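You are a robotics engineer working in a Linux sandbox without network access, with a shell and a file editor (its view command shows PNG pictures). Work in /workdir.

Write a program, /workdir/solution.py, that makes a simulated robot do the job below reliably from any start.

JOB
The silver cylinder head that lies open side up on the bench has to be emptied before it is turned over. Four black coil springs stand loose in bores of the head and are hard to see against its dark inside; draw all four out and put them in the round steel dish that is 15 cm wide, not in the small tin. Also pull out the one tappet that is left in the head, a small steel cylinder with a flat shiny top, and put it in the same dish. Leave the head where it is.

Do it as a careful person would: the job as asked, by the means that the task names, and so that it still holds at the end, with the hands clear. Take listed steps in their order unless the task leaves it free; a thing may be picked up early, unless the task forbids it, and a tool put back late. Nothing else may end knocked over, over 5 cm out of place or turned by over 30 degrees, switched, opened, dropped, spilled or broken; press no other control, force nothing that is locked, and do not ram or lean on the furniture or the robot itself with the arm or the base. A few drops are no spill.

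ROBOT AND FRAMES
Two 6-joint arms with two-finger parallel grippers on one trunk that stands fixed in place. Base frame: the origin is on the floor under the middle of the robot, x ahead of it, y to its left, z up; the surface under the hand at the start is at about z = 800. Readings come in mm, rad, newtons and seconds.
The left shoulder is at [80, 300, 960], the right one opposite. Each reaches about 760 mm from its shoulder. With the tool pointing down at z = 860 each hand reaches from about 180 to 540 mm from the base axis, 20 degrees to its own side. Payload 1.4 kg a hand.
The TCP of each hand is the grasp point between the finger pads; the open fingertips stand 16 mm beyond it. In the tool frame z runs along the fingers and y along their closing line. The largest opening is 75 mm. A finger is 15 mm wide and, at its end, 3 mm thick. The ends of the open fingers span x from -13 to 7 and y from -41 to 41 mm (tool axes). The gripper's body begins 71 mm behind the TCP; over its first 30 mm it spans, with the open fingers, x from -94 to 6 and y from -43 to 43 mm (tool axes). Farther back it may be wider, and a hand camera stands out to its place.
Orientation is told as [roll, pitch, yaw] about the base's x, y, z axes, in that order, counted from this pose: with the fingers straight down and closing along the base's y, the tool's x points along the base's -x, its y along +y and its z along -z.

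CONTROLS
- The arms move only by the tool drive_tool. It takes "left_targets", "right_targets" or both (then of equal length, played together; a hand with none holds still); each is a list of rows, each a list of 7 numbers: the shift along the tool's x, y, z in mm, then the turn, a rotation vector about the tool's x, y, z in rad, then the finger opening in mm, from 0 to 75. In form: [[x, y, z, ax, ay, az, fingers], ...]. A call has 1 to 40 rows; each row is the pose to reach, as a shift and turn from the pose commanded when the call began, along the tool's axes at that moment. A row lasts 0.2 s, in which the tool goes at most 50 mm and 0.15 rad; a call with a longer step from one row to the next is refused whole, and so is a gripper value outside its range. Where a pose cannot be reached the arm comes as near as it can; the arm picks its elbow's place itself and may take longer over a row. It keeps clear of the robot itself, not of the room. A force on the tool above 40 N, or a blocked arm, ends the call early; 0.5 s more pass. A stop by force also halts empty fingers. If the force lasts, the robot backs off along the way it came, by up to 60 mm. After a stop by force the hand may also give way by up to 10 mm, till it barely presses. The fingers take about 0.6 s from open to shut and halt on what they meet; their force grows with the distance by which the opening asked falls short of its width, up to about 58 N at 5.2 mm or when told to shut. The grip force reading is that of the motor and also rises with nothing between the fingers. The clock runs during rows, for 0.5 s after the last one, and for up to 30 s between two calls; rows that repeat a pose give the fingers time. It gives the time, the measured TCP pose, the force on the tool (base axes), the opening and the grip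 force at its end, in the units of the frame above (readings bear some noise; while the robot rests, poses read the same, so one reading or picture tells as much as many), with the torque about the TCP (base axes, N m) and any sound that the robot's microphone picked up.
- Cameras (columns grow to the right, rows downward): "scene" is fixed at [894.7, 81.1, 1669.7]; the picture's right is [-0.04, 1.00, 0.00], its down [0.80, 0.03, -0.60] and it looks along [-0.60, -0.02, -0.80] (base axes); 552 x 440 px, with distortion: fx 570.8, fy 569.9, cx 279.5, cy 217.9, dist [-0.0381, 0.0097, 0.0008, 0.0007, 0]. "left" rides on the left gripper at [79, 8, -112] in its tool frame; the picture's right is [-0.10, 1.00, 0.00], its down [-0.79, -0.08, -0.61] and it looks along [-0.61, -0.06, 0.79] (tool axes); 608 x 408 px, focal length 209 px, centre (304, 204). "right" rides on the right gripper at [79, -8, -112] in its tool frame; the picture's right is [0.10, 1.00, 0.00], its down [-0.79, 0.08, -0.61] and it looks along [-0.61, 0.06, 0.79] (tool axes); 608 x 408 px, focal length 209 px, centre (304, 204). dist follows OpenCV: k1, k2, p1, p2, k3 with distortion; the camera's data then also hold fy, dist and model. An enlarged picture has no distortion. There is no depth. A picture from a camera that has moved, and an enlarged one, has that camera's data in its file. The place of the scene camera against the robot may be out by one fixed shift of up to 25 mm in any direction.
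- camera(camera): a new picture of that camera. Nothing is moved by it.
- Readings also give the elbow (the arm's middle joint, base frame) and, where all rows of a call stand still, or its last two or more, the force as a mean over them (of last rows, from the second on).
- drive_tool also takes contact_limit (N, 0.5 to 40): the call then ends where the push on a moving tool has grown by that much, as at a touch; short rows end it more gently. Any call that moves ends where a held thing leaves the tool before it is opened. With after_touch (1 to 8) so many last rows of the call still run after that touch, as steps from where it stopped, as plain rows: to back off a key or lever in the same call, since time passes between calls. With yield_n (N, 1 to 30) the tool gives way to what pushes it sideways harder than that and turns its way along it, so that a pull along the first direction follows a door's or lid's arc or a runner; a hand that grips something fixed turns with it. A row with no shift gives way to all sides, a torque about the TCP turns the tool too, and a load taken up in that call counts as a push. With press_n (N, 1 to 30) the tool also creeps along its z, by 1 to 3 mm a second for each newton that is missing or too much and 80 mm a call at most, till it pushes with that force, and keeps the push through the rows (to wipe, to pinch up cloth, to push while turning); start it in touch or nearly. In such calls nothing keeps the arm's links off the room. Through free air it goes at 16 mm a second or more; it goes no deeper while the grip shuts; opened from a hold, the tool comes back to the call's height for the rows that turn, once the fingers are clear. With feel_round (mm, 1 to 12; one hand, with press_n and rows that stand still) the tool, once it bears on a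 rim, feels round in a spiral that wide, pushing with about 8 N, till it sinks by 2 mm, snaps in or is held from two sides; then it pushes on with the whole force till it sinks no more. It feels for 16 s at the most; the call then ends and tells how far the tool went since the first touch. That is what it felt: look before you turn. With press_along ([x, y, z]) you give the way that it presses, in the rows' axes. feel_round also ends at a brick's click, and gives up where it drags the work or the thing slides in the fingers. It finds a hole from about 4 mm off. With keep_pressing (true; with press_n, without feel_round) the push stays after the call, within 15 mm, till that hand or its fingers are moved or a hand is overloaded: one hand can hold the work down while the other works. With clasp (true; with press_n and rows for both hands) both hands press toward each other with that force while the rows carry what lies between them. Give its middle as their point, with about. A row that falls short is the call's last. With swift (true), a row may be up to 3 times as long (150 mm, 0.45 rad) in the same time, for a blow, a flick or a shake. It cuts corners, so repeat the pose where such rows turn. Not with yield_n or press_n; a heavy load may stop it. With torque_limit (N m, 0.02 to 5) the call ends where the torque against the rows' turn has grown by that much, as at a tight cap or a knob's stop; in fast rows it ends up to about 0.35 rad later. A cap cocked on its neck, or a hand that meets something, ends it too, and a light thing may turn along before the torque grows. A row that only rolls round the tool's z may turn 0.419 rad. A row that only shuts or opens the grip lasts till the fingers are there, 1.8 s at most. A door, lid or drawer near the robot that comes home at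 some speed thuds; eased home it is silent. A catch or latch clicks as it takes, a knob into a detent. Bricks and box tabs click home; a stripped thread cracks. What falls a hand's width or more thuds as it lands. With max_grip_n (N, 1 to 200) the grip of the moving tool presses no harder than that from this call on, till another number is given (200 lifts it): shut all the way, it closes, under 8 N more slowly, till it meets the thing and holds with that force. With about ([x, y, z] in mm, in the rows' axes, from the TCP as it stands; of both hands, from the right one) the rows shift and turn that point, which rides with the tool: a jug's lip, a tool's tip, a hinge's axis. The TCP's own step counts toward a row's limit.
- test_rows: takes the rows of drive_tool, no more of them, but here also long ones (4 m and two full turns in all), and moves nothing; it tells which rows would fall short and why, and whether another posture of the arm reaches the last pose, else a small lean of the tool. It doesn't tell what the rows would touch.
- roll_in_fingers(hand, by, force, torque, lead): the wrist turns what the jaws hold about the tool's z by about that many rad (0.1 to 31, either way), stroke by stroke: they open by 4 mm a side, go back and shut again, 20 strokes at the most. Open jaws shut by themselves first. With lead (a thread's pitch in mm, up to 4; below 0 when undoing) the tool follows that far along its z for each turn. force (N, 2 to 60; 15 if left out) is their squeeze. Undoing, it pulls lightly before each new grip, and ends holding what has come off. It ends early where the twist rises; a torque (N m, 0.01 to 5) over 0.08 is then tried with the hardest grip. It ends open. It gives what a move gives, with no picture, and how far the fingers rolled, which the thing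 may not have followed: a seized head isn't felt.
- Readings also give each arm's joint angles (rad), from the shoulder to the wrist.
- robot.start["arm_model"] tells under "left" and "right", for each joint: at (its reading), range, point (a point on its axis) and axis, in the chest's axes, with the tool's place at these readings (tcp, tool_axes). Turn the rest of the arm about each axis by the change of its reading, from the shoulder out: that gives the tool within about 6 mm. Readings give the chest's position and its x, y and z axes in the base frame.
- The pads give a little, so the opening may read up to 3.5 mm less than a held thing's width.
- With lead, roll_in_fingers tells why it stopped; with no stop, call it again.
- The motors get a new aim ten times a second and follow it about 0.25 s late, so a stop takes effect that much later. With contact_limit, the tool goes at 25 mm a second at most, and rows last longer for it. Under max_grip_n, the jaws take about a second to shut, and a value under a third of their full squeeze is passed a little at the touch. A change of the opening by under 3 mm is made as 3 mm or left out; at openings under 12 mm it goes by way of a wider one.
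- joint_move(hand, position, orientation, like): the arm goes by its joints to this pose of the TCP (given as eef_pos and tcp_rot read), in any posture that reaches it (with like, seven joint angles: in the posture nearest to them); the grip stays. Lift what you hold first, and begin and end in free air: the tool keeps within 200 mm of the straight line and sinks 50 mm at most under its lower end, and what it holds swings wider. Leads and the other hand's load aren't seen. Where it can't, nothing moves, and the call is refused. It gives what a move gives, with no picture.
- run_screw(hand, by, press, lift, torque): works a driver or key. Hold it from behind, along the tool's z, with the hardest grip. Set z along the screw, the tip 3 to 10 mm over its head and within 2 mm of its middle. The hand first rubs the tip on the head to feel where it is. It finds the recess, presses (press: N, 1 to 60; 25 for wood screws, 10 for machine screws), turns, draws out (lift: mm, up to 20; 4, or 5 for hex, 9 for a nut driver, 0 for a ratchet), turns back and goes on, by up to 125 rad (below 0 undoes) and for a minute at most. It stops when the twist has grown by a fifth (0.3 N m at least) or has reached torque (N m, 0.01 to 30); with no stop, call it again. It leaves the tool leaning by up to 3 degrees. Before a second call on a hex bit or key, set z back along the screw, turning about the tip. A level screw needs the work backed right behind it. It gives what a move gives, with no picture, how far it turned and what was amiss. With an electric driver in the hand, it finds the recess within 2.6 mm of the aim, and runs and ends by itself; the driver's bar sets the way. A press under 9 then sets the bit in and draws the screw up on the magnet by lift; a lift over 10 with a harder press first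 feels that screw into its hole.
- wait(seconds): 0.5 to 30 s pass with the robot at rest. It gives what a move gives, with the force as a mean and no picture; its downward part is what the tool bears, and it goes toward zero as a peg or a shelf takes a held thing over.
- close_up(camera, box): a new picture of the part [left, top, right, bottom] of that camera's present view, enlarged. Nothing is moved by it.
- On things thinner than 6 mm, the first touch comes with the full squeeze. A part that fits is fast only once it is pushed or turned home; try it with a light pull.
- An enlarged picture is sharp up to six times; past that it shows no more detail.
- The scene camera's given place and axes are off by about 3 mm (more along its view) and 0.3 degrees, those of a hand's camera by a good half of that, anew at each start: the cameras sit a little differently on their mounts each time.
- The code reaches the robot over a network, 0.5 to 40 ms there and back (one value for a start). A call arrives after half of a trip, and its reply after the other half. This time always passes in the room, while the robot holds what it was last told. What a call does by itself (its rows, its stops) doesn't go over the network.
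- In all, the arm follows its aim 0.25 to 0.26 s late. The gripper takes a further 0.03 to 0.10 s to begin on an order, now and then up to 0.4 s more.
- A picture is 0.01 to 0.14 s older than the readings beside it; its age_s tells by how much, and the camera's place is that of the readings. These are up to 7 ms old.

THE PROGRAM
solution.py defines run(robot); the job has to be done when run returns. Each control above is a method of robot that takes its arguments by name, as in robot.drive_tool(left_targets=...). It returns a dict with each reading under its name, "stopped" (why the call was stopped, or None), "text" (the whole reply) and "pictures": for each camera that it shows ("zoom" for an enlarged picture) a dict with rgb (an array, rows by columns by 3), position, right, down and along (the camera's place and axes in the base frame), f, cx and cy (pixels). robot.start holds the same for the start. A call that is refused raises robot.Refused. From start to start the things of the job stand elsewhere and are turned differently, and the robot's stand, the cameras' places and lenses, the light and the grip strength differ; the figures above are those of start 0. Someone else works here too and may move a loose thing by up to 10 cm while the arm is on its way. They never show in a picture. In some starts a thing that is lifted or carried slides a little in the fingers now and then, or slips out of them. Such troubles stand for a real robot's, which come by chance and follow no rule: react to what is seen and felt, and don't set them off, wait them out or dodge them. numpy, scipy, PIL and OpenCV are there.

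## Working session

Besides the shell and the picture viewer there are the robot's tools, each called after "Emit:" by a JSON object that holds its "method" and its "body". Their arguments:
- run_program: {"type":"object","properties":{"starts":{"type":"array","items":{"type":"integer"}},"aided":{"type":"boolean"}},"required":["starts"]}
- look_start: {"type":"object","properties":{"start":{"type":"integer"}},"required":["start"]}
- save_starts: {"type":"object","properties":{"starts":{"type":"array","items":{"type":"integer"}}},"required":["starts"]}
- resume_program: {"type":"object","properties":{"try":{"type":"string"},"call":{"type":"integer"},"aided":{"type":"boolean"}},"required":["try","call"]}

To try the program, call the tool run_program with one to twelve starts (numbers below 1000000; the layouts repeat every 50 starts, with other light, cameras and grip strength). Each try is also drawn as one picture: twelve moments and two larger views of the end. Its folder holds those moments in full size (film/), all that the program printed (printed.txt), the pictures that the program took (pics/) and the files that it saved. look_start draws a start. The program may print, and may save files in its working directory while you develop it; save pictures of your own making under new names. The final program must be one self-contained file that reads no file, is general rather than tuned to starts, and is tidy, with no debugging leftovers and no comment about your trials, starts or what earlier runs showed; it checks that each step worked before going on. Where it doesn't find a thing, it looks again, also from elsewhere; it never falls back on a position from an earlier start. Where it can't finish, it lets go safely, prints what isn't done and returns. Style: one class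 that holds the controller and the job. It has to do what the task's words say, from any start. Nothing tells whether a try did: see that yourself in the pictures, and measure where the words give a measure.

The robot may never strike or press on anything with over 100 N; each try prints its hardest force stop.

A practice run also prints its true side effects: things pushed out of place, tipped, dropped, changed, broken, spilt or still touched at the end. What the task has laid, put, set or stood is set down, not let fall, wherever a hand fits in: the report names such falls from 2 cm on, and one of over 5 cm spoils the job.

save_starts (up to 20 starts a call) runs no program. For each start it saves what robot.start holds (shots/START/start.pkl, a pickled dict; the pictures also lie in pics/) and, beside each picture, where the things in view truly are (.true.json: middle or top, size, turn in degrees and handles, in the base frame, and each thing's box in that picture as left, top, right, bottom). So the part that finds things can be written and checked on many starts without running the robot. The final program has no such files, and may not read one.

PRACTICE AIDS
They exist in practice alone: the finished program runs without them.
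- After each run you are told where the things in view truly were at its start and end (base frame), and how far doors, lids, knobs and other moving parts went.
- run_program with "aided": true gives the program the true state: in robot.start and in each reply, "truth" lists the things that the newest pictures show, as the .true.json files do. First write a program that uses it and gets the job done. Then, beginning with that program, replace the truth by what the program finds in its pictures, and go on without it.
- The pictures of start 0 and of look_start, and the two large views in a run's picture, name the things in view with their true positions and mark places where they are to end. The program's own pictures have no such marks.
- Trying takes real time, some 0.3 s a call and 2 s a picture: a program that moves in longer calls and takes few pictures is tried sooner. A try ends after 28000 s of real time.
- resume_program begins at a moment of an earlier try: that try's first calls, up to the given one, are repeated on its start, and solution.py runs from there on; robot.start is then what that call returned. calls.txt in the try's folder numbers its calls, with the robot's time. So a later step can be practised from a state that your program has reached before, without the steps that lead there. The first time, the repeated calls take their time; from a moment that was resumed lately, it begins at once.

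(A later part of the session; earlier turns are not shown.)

Emit:
{"method": "run_program", "body": {"starts": [35,36,37,38,39,40,41,42,43,44]}}

```text
start 35: the program ran to its end; ended at 516 s after 333 calls; force stops 0; side effects: none; picture: runs/039_start35/film.png
truly, at the start (base frame, mm): valve spring middle [533.0, -196.0, 916.0], turned -90.0 degrees; spring dish top [658.0, 189.0, 814.0], turned -100.0 degrees; valve spring middle [533.0, -142.0, 916.0], turned -90.0 degrees; valve spring middle [533.0, -108.0, 916.0], turned -90.0 degrees; valve spring middle [533.0, -56.0, 916.0], turned -90.0 degrees; number one tappet middle [532.0, -21.0, 907.0], turned -90.0 degrees; twin-cam cylinder head middle [538.0, -170.0, 880.0], turned -90.0 degrees; spring dish middle [658.0, 189.0, 821.0], turned -100.0 degrees
truly, at the end (base frame, mm): valve spring middle [661.0, 226.0, 835.0], turned -170.0 degrees; spring dish top [658.0, 189.0, 814.0], turned -100.0 degrees; valve spring middle [652.0, 151.0, 835.0], turned -174.0 degrees; valve spring middle [695.0, 205.0, 835.0], turned -146.0 degrees; valve spring middle [688.0, 163.0, 835.0], turned -174.0 degrees; number one tappet middle [632.0, 195.0, 826.0], turned -129.0 degrees; twin-cam cylinder head middle [538.0, -170.0, 880.0], turned -90.0 degrees; spring dish middle [658.0, 189.0, 821.0], turned -100.0 degrees
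truly, parts that move: flywheel turns from 0 (shut) to 360 (open) degrees: -0 at the start, -0 to -0 on the way, -0 at the end; degreaser bottle trigger turns from 0 (shut) to 20 (open) degrees: -0 at the start, -0 to -0 on the way, -0 at the end
Done: all five parts are in the dish.

start 36: the program ran to its end; ended at 524 s after 327 calls; force stops 0; side effects: none; picture: runs/039_start36/film.png
truly, at the start (base frame, mm): valve spring middle [583.0, -146.0, 916.0], turned -90.0 degrees; spring dish top [652.0, 233.0, 814.0], turned 5.0 degrees; valve spring middle [583.0, -92.0, 916.0], turned -90.0 degrees; valve spring middle [583.0, -58.0, 916.0], turned -90.0 degrees; valve spring middle [583.0, -6.0, 916.0], turned -90.0 degrees; number one tappet middle [582.0, 29.0, 907.0], turned -90.0 degrees; spring dish middle [652.0, 233.0, 821.0], turned 5.0 degrees; twin-cam cylinder head middle [588.0, -120.0, 880.0], turned -90.0 degrees
truly, at the end (base frame, mm): valve spring middle [648.0, 271.0, 835.0], turned -159.0 degrees; spring dish top [652.0, 233.0, 814.0], turned 5.0 degrees; valve spring middle [645.0, 194.0, 835.0], turned -165.0 degrees; valve spring middle [685.0, 251.0, 835.0], turned 173.0 degrees; valve spring middle [683.0, 207.0, 835.0], turned -170.0 degrees; number one tappet middle [625.0, 236.0, 826.0], turned -150.0 degrees; twin-cam cylinder head middle [588.0, -120.0, 880.0], turned -90.0 degrees; spring dish middle [652.0, 233.0, 821.0], turned 5.0 degrees
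truly, parts that move: flywheel turns from 0 (shut) to 360 (open) degrees: -0 at the start, -0 to -0 on the way, -0 at the end
Done: all five parts are in the dish.

start 37: the program ran to its end; ended at 524 s after 325 calls; force stops 0; side effects: none; picture: runs/039_start37/film.png
truly, at the start (base frame, mm): valve spring middle [483.0, -196.0, 916.0], turned -90.0 degrees; spring dish top [496.0, 228.0, 814.0], turned -96.0 degrees; valve spring middle [483.0, -142.0, 916.0], turned -90.0 degrees; valve spring middle [483.0, -108.0, 916.0], turned -90.0 degrees; valve spring middle [483.0, -56.0, 916.0], turned -90.0 degrees; number one tappet middle [482.0, -21.0, 907.0], turned -90.0 degrees; spring dish middle [496.0, 228.0, 821.0], turned -96.0 degrees; twin-cam cylinder head middle [488.0, -170.0, 880.0], turned -90.0 degrees; cotton rag middle [751.0, 557.0, 817.0], its own corners [[822.0, 660.0, 801.0], [843.0, 517.0, 801.0], [763.0, 592.0, 847.0], [615.0, 662.0, 801.0]], 23% lying open
truly, at the end (base frame, mm): valve spring middle [495.0, 266.0, 835.0], turned -166.0 degrees; spring dish top [496.0, 228.0, 814.0], turned -96.0 degrees; valve spring middle [484.0, 191.0, 835.0], turned -170.0 degrees; valve spring middle [529.0, 245.0, 835.0], turned -153.0 degrees; valve spring middle [521.0, 201.0, 835.0], turned -163.0 degrees; number one tappet middle [471.0, 233.0, 826.0], turned -120.0 degrees; twin-cam cylinder head middle [488.0, -170.0, 880.0], turned -90.0 degrees; spring dish middle [496.0, 228.0, 821.0], turned -96.0 degrees; stripped engine middle [858.0, -428.0, 1102.0], turned -115.0 degrees
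truly, parts that move: flywheel turns from 0 (shut) to 360 (open) degrees: -0 at the start, -0 to -0 on the way, -0 at the end
Done: all five parts are in the dish.

start 38: the program ran to its end; ended at 533 s after 340 calls; force stops 0; side effects: none; picture: runs/039_start38/film.png
truly, at the start (base frame, mm): valve spring middle [483.0, -196.0, 916.0], turned -90.0 degrees; spring dish top [615.0, 220.0, 814.0], turned -91.0 degrees; valve spring middle [483.0, -142.0, 916.0], turned -90.0 degrees; valve spring middle [483.0, -108.0, 916.0], turned -90.0 degrees; valve spring middle [483.0, -56.0, 916.0], turned -90.0 degrees; number one tappet middle [482.0, -21.0, 907.0], turned -90.0 degrees; spring dish middle [615.0, 220.0, 821.0], turned -91.0 degrees; twin-cam cylinder head middle [488.0, -170.0, 880.0], turned -90.0 degrees; cotton rag middle [751.0, 557.0, 817.0], its own corners [[822.0, 660.0, 801.0], [843.0, 517.0, 801.0], [763.0, 592.0, 847.0], [615.0, 662.0, 801.0]], 23% lying open
truly, at the end (base frame, mm): valve spring middle [614.0, 258.0, 835.0], turned -162.0 degrees; spring dish top [615.0, 220.0, 814.0], turned -91.0 degrees; valve spring middle [608.0, 182.0, 835.0], turned -165.0 degrees; valve spring middle [646.0, 239.0, 835.0], turned -141.0 degrees; valve spring middle [646.0, 194.0, 835.0], turned -167.0 degrees; number one tappet middle [581.0, 225.0, 826.0], turned -118.0 degrees; twin-cam cylinder head middle [488.0, -170.0, 880.0], turned -90.0 degrees; spring dish middle [615.0, 220.0, 821.0], turned -91.0 degrees; stripped engine middle [858.0, -428.0, 1102.0], turned -115.0 degrees
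truly, parts that move: flywheel turns from 0 (shut) to 360 (open) degrees: -0 at the start, -0 to -0 on the way, -0 at the end; degreaser bottle trigger turns from 0 (shut) to 20 (open) degrees: -0 at the start, -0 to -0 on the way, -0 at the end
Done: all five parts are in the dish.

start 39: the program ran to its end; ended at 519 s after 328 calls; force stops 0; side effects: none; picture: runs/039_start39/film.png
truly, at the start (base frame, mm): valve spring middle [583.0, -246.0, 916.0], turned -90.0 degrees; spring dish top [711.0, 132.0, 814.0], turned 175.0 degrees; valve spring middle [583.0, -192.0, 916.0], turned -90.0 degrees; valve spring middle [583.0, -158.0, 916.0], turned -90.0 degrees; valve spring middle [583.0, -106.0, 916.0], turned -90.0 degrees; number one tappet middle [582.0, -71.0, 907.0], turned -90.0 degrees; twin-cam cylinder head middle [588.0, -220.0, 880.0], turned -90.0 degrees; spring dish middle [711.0, 132.0, 821.0], turned 175.0 degrees
truly, at the end (base frame, mm): valve spring middle [720.0, 170.0, 835.0], turned 166.0 degrees; spring dish top [711.0, 132.0, 814.0], turned 175.0 degrees; valve spring middle [691.0, 98.0, 835.0], turned 169.0 degrees; valve spring middle [741.0, 145.0, 835.0], turned 153.0 degrees; valve spring middle [733.0, 104.0, 835.0], turned 165.0 degrees; number one tappet middle [679.0, 142.0, 826.0], turned -135.0 degrees; twin-cam cylinder head middle [588.0, -220.0, 880.0], turned -90.0 degrees; spring dish middle [711.0, 132.0, 821.0], turned 175.0 degrees
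truly, parts that move: flywheel turns from 0 (shut) to 360 (open) degrees: -0 at the start, -0 to -0 on the way, -0 at the end
Done: all five parts are in the dish.

start 40: the program ran to its end; ended at 529 s after 327 calls; force stops 0; side effects: none; picture: runs/039_start40/film.png
truly, at the start (base frame, mm): valve spring middle [483.0, -246.0, 916.0], turned -90.0 degrees; spring dish top [567.0, 148.0, 814.0], turned -130.0 degrees; valve spring middle [483.0, -192.0, 916.0], turned -90.0 degrees; valve spring middle [483.0, -158.0, 916.0], turned -90.0 degrees; valve spring middle [483.0, -106.0, 916.0], turned -90.0 degrees; number one tappet middle [482.0, -71.0, 907.0], turned -90.0 degrees; spring dish middle [567.0, 148.0, 821.0], turned -130.0 degrees; twin-cam cylinder head middle [488.0, -220.0, 880.0], turned -90.0 degrees; cotton rag middle [751.0, 507.0, 817.0], its own corners [[822.0, 610.0, 801.0], [843.0, 467.0, 801.0], [763.0, 542.0, 847.0], [615.0, 612.0, 801.0]], 23% lying open
truly, at the end (base frame, mm): valve spring middle [574.0, 186.0, 835.0], turned 163.0 degrees; spring dish top [567.0, 148.0, 814.0], turned -130.0 degrees; valve spring middle [554.0, 110.0, 835.0], turned 176.0 degrees; valve spring middle [605.0, 162.0, 835.0], turned 164.0 degrees; valve spring middle [594.0, 118.0, 835.0], turned -176.0 degrees; number one tappet middle [544.0, 155.0, 826.0], turned -127.0 degrees; twin-cam cylinder head middle [488.0, -220.0, 880.0], turned -90.0 degrees; spring dish middle [567.0, 148.0, 821.0], turned -130.0 degrees
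truly, parts that move: flywheel turns from 0 (shut) to 360 (open) degrees: -0 at the start, -0 to -0 on the way, -0 at the end
Done: all five parts are in the dish.

start 41: the program ran to its end; ended at 533 s after 332 calls; force stops 0; side effects: none; picture: runs/039_start41/film.png
truly, at the start (base frame, mm): valve spring middle [533.0, -146.0, 916.0], turned -90.0 degrees; spring dish top [598.0, 269.0, 814.0], turned 76.0 degrees; valve spring middle [533.0, -92.0, 916.0], turned -90.0 degrees; valve spring middle [533.0, -58.0, 916.0], turned -90.0 degrees; valve spring middle [533.0, -6.0, 916.0], turned -90.0 degrees; number one tappet middle [532.0, 29.0, 907.0], turned -90.0 degrees; spring dish middle [598.0, 269.0, 821.0], turned 76.0 degrees; twin-cam cylinder head middle [538.0, -120.0, 880.0], turned -90.0 degrees
truly, at the end (base frame, mm): valve spring middle [593.0, 307.0, 835.0], turned -158.0 degrees; spring dish top [598.0, 269.0, 814.0], turned 77.0 degrees; valve spring middle [596.0, 232.0, 835.0], turned -164.0 degrees; valve spring middle [634.0, 290.0, 835.0], turned -137.0 degrees; valve spring middle [630.0, 246.0, 835.0], turned -162.0 degrees; number one tappet middle [571.0, 271.0, 826.0], turned -120.0 degrees; twin-cam cylinder head middle [538.0, -120.0, 880.0], turned -90.0 degrees; spring dish middle [598.0, 269.0, 821.0], turned 77.0 degrees
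truly, parts that move: flywheel turns from 0 (shut) to 360 (open) degrees: -0 at the start, -0 to -0 on the way, -0 at the end
Done: all five parts are in the dish.

start 42: the program ran to its end; ended at 521 s after 327 calls; force stops 0; side effects: none; picture: runs/039_start42/film.png
truly, at the start (base frame, mm): valve spring middle [533.0, -246.0, 916.0], turned -90.0 degrees; spring dish top [580.0, 209.0, 814.0], turned -67.0 degrees; valve spring middle [533.0, -192.0, 916.0], turned -90.0 degrees; valve spring middle [533.0, -158.0, 916.0], turned -90.0 degrees; valve spring middle [533.0, -106.0, 916.0], turned -90.0 degrees; number one tappet middle [532.0, -71.0, 907.0], turned -90.0 degrees; twin-cam cylinder head middle [538.0, -220.0, 880.0], turned -90.0 degrees; spring dish middle [580.0, 209.0, 821.0], turned -67.0 degrees
truly, at the end (base frame, mm): valve spring middle [581.0, 247.0, 835.0], turned 169.0 degrees; spring dish top [580.0, 209.0, 814.0], turned -67.0 degrees; valve spring middle [572.0, 171.0, 835.0], turned -178.0 degrees; valve spring middle [618.0, 226.0, 835.0], turned 171.0 degrees; valve spring middle [610.0, 182.0, 835.0], turned -168.0 degrees; number one tappet middle [557.0, 213.0, 826.0], turned -128.0 degrees; twin-cam cylinder head middle [538.0, -220.0, 880.0], turned -90.0 degrees; spring dish middle [580.0, 209.0, 821.0], turned -67.0 degrees
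truly, parts that move: flywheel turns from 0 (shut) to 360 (open) degrees: -0 at the start, -0 to -0 on the way, -0 at the end
Done: all five parts are in the dish.

start 43: the program ran to its end; ended at 538 s after 332 calls; force stops 0; side effects: none; picture: runs/039_start43/film.png
truly, at the start (base frame, mm): valve spring middle [533.0, -146.0, 916.0], turned -90.0 degrees; spring dish top [564.0, 274.0, 814.0], turned -99.0 degrees; valve spring middle [533.0, -92.0, 916.0], turned -90.0 degrees; valve spring middle [533.0, -58.0, 916.0], turned -90.0 degrees; valve spring middle [533.0, -6.0, 916.0], turned -90.0 degrees; number one tappet middle [532.0, 29.0, 907.0], turned -90.0 degrees; spring dish middle [564.0, 274.0, 821.0], turned -99.0 degrees; twin-cam cylinder head middle [538.0, -120.0, 880.0], turned -90.0 degrees
truly, at the end (base frame, mm): valve spring middle [565.0, 312.0, 835.0], turned -157.0 degrees; spring dish top [564.0, 274.0, 814.0], turned -99.0 degrees; valve spring middle [561.0, 234.0, 835.0], turned -164.0 degrees; valve spring middle [595.0, 296.0, 835.0], turned -138.0 degrees; valve spring middle [592.0, 250.0, 835.0], turned -160.0 degrees; number one tappet middle [541.0, 276.0, 826.0], turned -121.0 degrees; spring dish middle [564.0, 274.0, 821.0], turned -99.0 degrees; twin-cam cylinder head middle [538.0, -120.0, 880.0], turned -90.0 degrees
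truly, parts that move: flywheel turns from 0 (shut) to 360 (open) degrees: -0 at the start, -0 to -0 on the way, -0 at the end
Done: all five parts are in the dish.

start 44: the program ran to its end; ended at 550 s after 333 calls; force stops 0; side effects: none; picture: runs/039_start44/film.png
truly, at the start (base frame, mm): valve spring middle [533.0, -196.0, 916.0], turned -90.0 degrees; spring dish top [562.0, 278.0, 814.0], turned -6.0 degrees; valve spring middle [533.0, -142.0, 916.0], turned -90.0 degrees; valve spring middle [533.0, -108.0, 916.0], turned -90.0 degrees; valve spring middle [533.0, -56.0, 916.0], turned -90.0 degrees; number one tappet middle [532.0, -21.0, 907.0], turned -90.0 degrees; spring dish middle [562.0, 278.0, 821.0], turned -6.0 degrees; twin-cam cylinder head middle [538.0, -170.0, 880.0], turned -90.0 degrees
truly, at the end (base frame, mm): valve spring middle [559.0, 315.0, 835.0], turned -155.0 degrees; spring dish top [562.0, 278.0, 814.0], turned -6.0 degrees; valve spring middle [554.0, 239.0, 835.0], turned -165.0 degrees; valve spring middle [590.0, 298.0, 835.0], turned 179.0 degrees; valve spring middle [595.0, 253.0, 835.0], turned -159.0 degrees; number one tappet middle [535.0, 280.0, 826.0], turned -120.0 degrees; twin-cam cylinder head middle [538.0, -170.0, 880.0], turned -90.0 degrees; spring dish middle [562.0, 278.0, 821.0], turned -6.0 degrees
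truly, parts that move: flywheel turns from 0 (shut) to 360 (open) degrees: -0 at the start, -0 to -0 on the way, -0 at the end
Done: all five parts are in the dish.
```

```bash
cd /workdir; python3 - <<'E'
import numpy as np
R={35:((658,189),[(661,226),(652,151),(695,205),(688,163),(632,195)]),
36:((652,233),[(648,271),(645,194),(685,251),(683,207),(625,236)]),
37:((496,228),[(495,266),(484,191),(529,245),(521,201),(471,233)]),
38:((615,220),[(614,258),(608,182),(646,239),(646,194),(581,225)]),
39:((711,132),[(720,170),(691,98),(741,145),(733,104),(679,142)]),
40:((567,148),[(574,186),(554,110),(605,162),(594,118),(544,155)]),
41:((598,269),[(593,307),(596,232),(634,290),(630,246),(571,271)]),
42:((580,209),[(581,247),(572,171),(618,226),(610,182),(557,213)]),
43:((564,274),[(565,312),(561,234),(595,296),(592,250),(541,276)]),
44:((562,278),[(559,315),(554,239),(590,298),(595,253),(535,280)])}
for k,(d,p) in R.items(): print(k,np.linalg.norm(np.array(p)-d,axis=1).round())
E
cat runs/039_start*/printed.txt | sort | uniq -c; cmp solution.py dev/final_v2.py && echo same
```

```text
35 [37. 38. 40. 40. 27.]
36 [38. 40. 38. 40. 27.]
37 [38. 39. 37. 37. 25.]
38 [38. 39. 36. 40. 34.]
39 [39. 39. 33. 36. 34.]
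40 [39. 40. 40. 40. 24.]
41 [38. 37. 42. 39. 27.]
42 [38. 39. 42. 40. 23.]
43 [38. 40. 38. 37. 23.]
44 [37. 40. 34. 41. 27.]
     10 Done: all five parts are in the dish.
same
```

View /workdir/runs/039_start39/film.png

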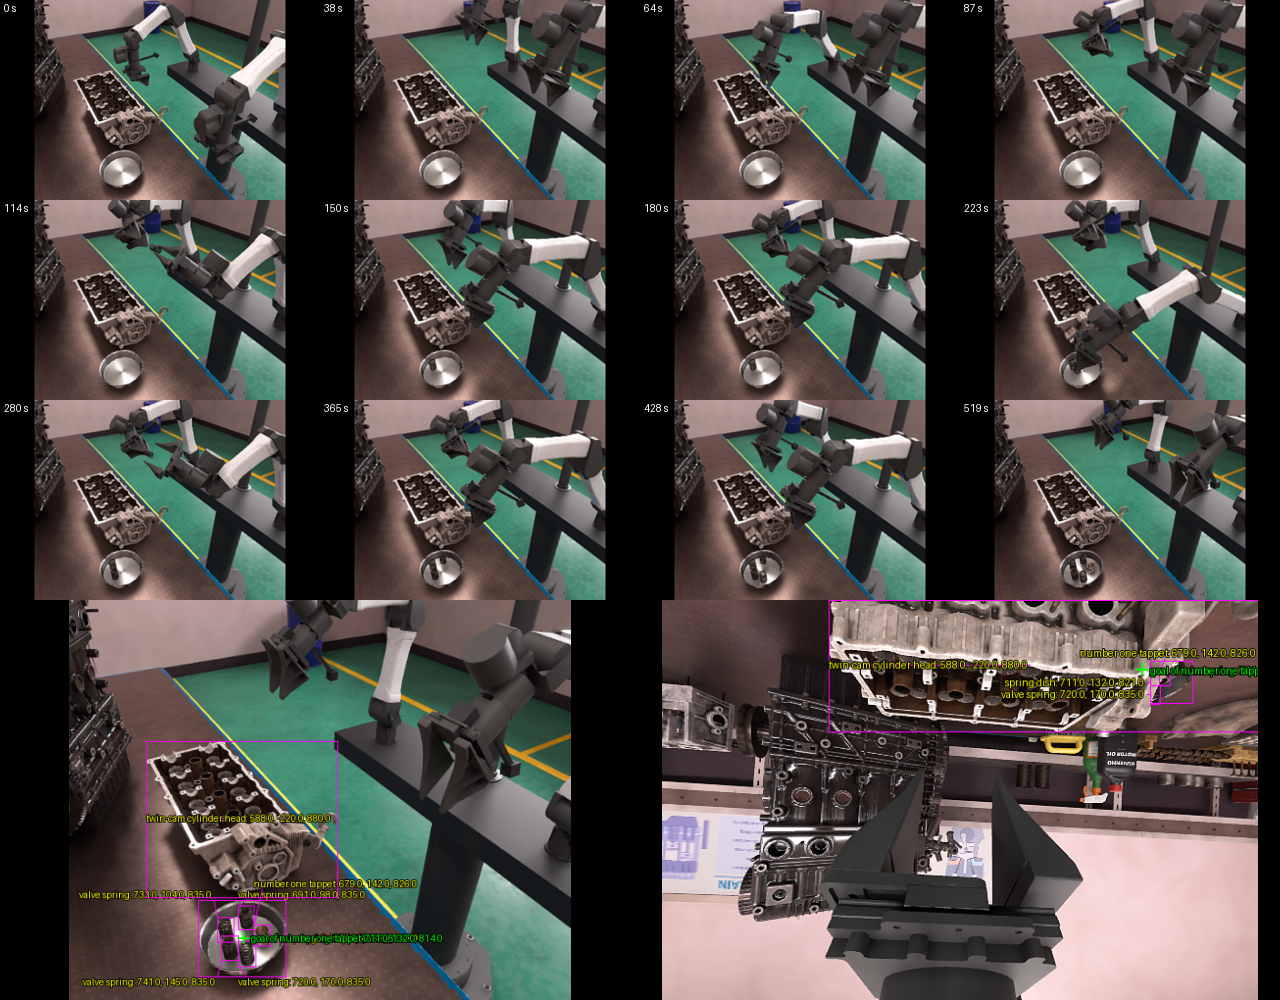

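Emit:
{"method": "run_program", "body": {"starts": [45,46,47,48,49]}}

```text
start 45: the program ran to its end; ended at 530 s after 324 calls; force stops 0; side effects: none; picture: runs/040_start45/film.png
truly, at the start (base frame, mm): valve spring middle [533.0, -196.0, 916.0], turned -90.0 degrees; spring dish top [618.0, 267.0, 814.0], turned -119.0 degrees; valve spring middle [533.0, -142.0, 916.0], turned -90.0 degrees; valve spring middle [533.0, -108.0, 916.0], turned -90.0 degrees; valve spring middle [533.0, -56.0, 916.0], turned -90.0 degrees; number one tappet middle [532.0, -21.0, 907.0], turned -90.0 degrees; spring dish middle [618.0, 267.0, 821.0], turned -119.0 degrees; twin-cam cylinder head middle [538.0, -170.0, 880.0], turned -90.0 degrees
truly, at the end (base frame, mm): valve spring middle [617.0, 304.0, 835.0], turned -160.0 degrees; spring dish top [618.0, 267.0, 814.0], turned -119.0 degrees; valve spring middle [612.0, 229.0, 835.0], turned -164.0 degrees; valve spring middle [650.0, 288.0, 835.0], turned -136.0 degrees; valve spring middle [650.0, 244.0, 835.0], turned -165.0 degrees; number one tappet middle [591.0, 270.0, 826.0], turned -119.0 degrees; twin-cam cylinder head middle [538.0, -170.0, 880.0], turned -90.0 degrees; spring dish middle [618.0, 267.0, 821.0], turned -119.0 degrees
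truly, parts that move: flywheel turns from 0 (shut) to 360 (open) degrees: -0 at the start, -0 to -0 on the way, -0 at the end
Done: all five parts are in the dish.

start 46: the program ran to its end; ended at 528 s after 333 calls; force stops 0; side effects: none; picture: runs/040_start46/film.png
truly, at the start (base frame, mm): valve spring middle [533.0, -196.0, 916.0], turned -90.0 degrees; spring dish top [622.0, 230.0, 814.0], turned 91.0 degrees; valve spring middle [533.0, -142.0, 916.0], turned -90.0 degrees; valve spring middle [533.0, -108.0, 916.0], turned -90.0 degrees; valve spring middle [533.0, -56.0, 916.0], turned -90.0 degrees; number one tappet middle [532.0, -21.0, 907.0], turned -90.0 degrees; twin-cam cylinder head middle [538.0, -170.0, 880.0], turned -90.0 degrees; spring dish middle [622.0, 230.0, 821.0], turned 91.0 degrees
truly, at the end (base frame, mm): valve spring middle [621.0, 268.0, 835.0], turned -167.0 degrees; spring dish top [622.0, 230.0, 814.0], turned 91.0 degrees; valve spring middle [616.0, 192.0, 835.0], turned -168.0 degrees; valve spring middle [657.0, 250.0, 835.0], turned -141.0 degrees; valve spring middle [654.0, 203.0, 835.0], turned -164.0 degrees; number one tappet middle [597.0, 233.0, 826.0], turned -123.0 degrees; twin-cam cylinder head middle [538.0, -170.0, 880.0], turned -90.0 degrees; spring dish middle [622.0, 230.0, 821.0], turned 91.0 degrees
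truly, parts that move: flywheel turns from 0 (shut) to 360 (open) degrees: -0 at the start, -0 to -0 on the way, -0 at the end
Done: all five parts are in the dish.

start 47: the program ran to its end; ended at 538 s after 330 calls; force stops 0; side effects: none; picture: runs/040_start47/film.png
truly, at the start (base frame, mm): valve spring middle [533.0, -196.0, 916.0], turned -90.0 degrees; spring dish top [591.0, 218.0, 814.0], turned 86.0 degrees; valve spring middle [533.0, -142.0, 916.0], turned -90.0 degrees; valve spring middle [533.0, -108.0, 916.0], turned -90.0 degrees; valve spring middle [533.0, -56.0, 916.0], turned -90.0 degrees; number one tappet middle [532.0, -21.0, 907.0], turned -90.0 degrees; spring dish middle [591.0, 218.0, 821.0], turned 86.0 degrees; twin-cam cylinder head middle [538.0, -170.0, 880.0], turned -90.0 degrees
truly, at the end (base frame, mm): valve spring middle [593.0, 255.0, 835.0], turned -166.0 degrees; spring dish top [591.0, 218.0, 814.0], turned 86.0 degrees; valve spring middle [586.0, 180.0, 835.0], turned -170.0 degrees; valve spring middle [626.0, 236.0, 835.0], turned -143.0 degrees; valve spring middle [619.0, 192.0, 835.0], turned -168.0 degrees; number one tappet middle [564.0, 222.0, 826.0], turned -125.0 degrees; twin-cam cylinder head middle [538.0, -170.0, 880.0], turned -90.0 degrees; spring dish middle [591.0, 218.0, 821.0], turned 86.0 degrees
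truly, parts that move: flywheel turns from 0 (shut) to 360 (open) degrees: -0 at the start, -0 to -0 on the way, -0 at the end
Done: all five parts are in the dish.

start 48: the program ran to its end; ended at 513 s after 330 calls; force stops 0; side effects: none; picture: runs/040_start48/film.png
truly, at the start (base frame, mm): valve spring middle [583.0, -246.0, 916.0], turned -90.0 degrees; spring dish top [711.0, 129.0, 814.0], turned -88.0 degrees; valve spring middle [583.0, -192.0, 916.0], turned -90.0 degrees; valve spring middle [583.0, -158.0, 916.0], turned -90.0 degrees; valve spring middle [583.0, -106.0, 916.0], turned -90.0 degrees; number one tappet middle [582.0, -71.0, 907.0], turned -90.0 degrees; twin-cam cylinder head middle [588.0, -220.0, 880.0], turned -90.0 degrees; spring dish middle [711.0, 129.0, 821.0], turned -88.0 degrees
truly, at the end (base frame, mm): valve spring middle [710.0, 168.0, 835.0], turned 167.0 degrees; spring dish top [711.0, 129.0, 814.0], turned -88.0 degrees; valve spring middle [687.0, 95.0, 835.0], turned 173.0 degrees; valve spring middle [741.0, 143.0, 835.0], turned 152.0 degrees; valve spring middle [733.0, 99.0, 835.0], turned -174.0 degrees; number one tappet middle [678.0, 138.0, 826.0], turned -138.0 degrees; twin-cam cylinder head middle [588.0, -220.0, 880.0], turned -90.0 degrees; spring dish middle [711.0, 129.0, 821.0], turned -88.0 degrees
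truly, parts that move: flywheel turns from 0 (shut) to 360 (open) degrees: -0 at the start, -0 to -0 on the way, -0 at the end
Done: all five parts are in the dish.

start 49: the program ran to its end; ended at 539 s after 331 calls; force stops 0; side effects: none; picture: runs/040_start49/film.png
truly, at the start (base frame, mm): valve spring middle [583.0, -196.0, 916.0], turned -90.0 degrees; spring dish top [590.0, 303.0, 814.0], turned 143.0 degrees; valve spring middle [583.0, -142.0, 916.0], turned -90.0 degrees; valve spring middle [583.0, -108.0, 916.0], turned -90.0 degrees; valve spring middle [583.0, -56.0, 916.0], turned -90.0 degrees; number one tappet middle [582.0, -21.0, 907.0], turned -90.0 degrees; spring dish middle [590.0, 303.0, 821.0], turned 143.0 degrees; twin-cam cylinder head middle [588.0, -170.0, 880.0], turned -90.0 degrees
truly, at the end (base frame, mm): valve spring middle [587.0, 340.0, 835.0], turned -150.0 degrees; spring dish top [590.0, 303.0, 814.0], turned 143.0 degrees; valve spring middle [592.0, 263.0, 835.0], turned -163.0 degrees; valve spring middle [618.0, 326.0, 835.0], turned -179.0 degrees; valve spring middle [621.0, 282.0, 835.0], turned 179.0 degrees; number one tappet middle [565.0, 304.0, 826.0], turned -116.0 degrees; spring dish middle [590.0, 303.0, 821.0], turned 143.0 degrees; twin-cam cylinder head middle [588.0, -170.0, 880.0], turned -90.0 degrees
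truly, parts that move: flywheel turns from 0 (shut) to 360 (open) degrees: -0 at the start, -0 to -0 on the way, -0 at the end
Done: all five parts are in the dish.
```

```bash
cd /workdir; cmp solution.py dev/final_v2.py && echo "solution.py is the validated file"; cat runs/040_start*/printed.txt | sort | uniq -c
```

```text
solution.py is the validated file
      5 Done: all five parts are in the dish.
```

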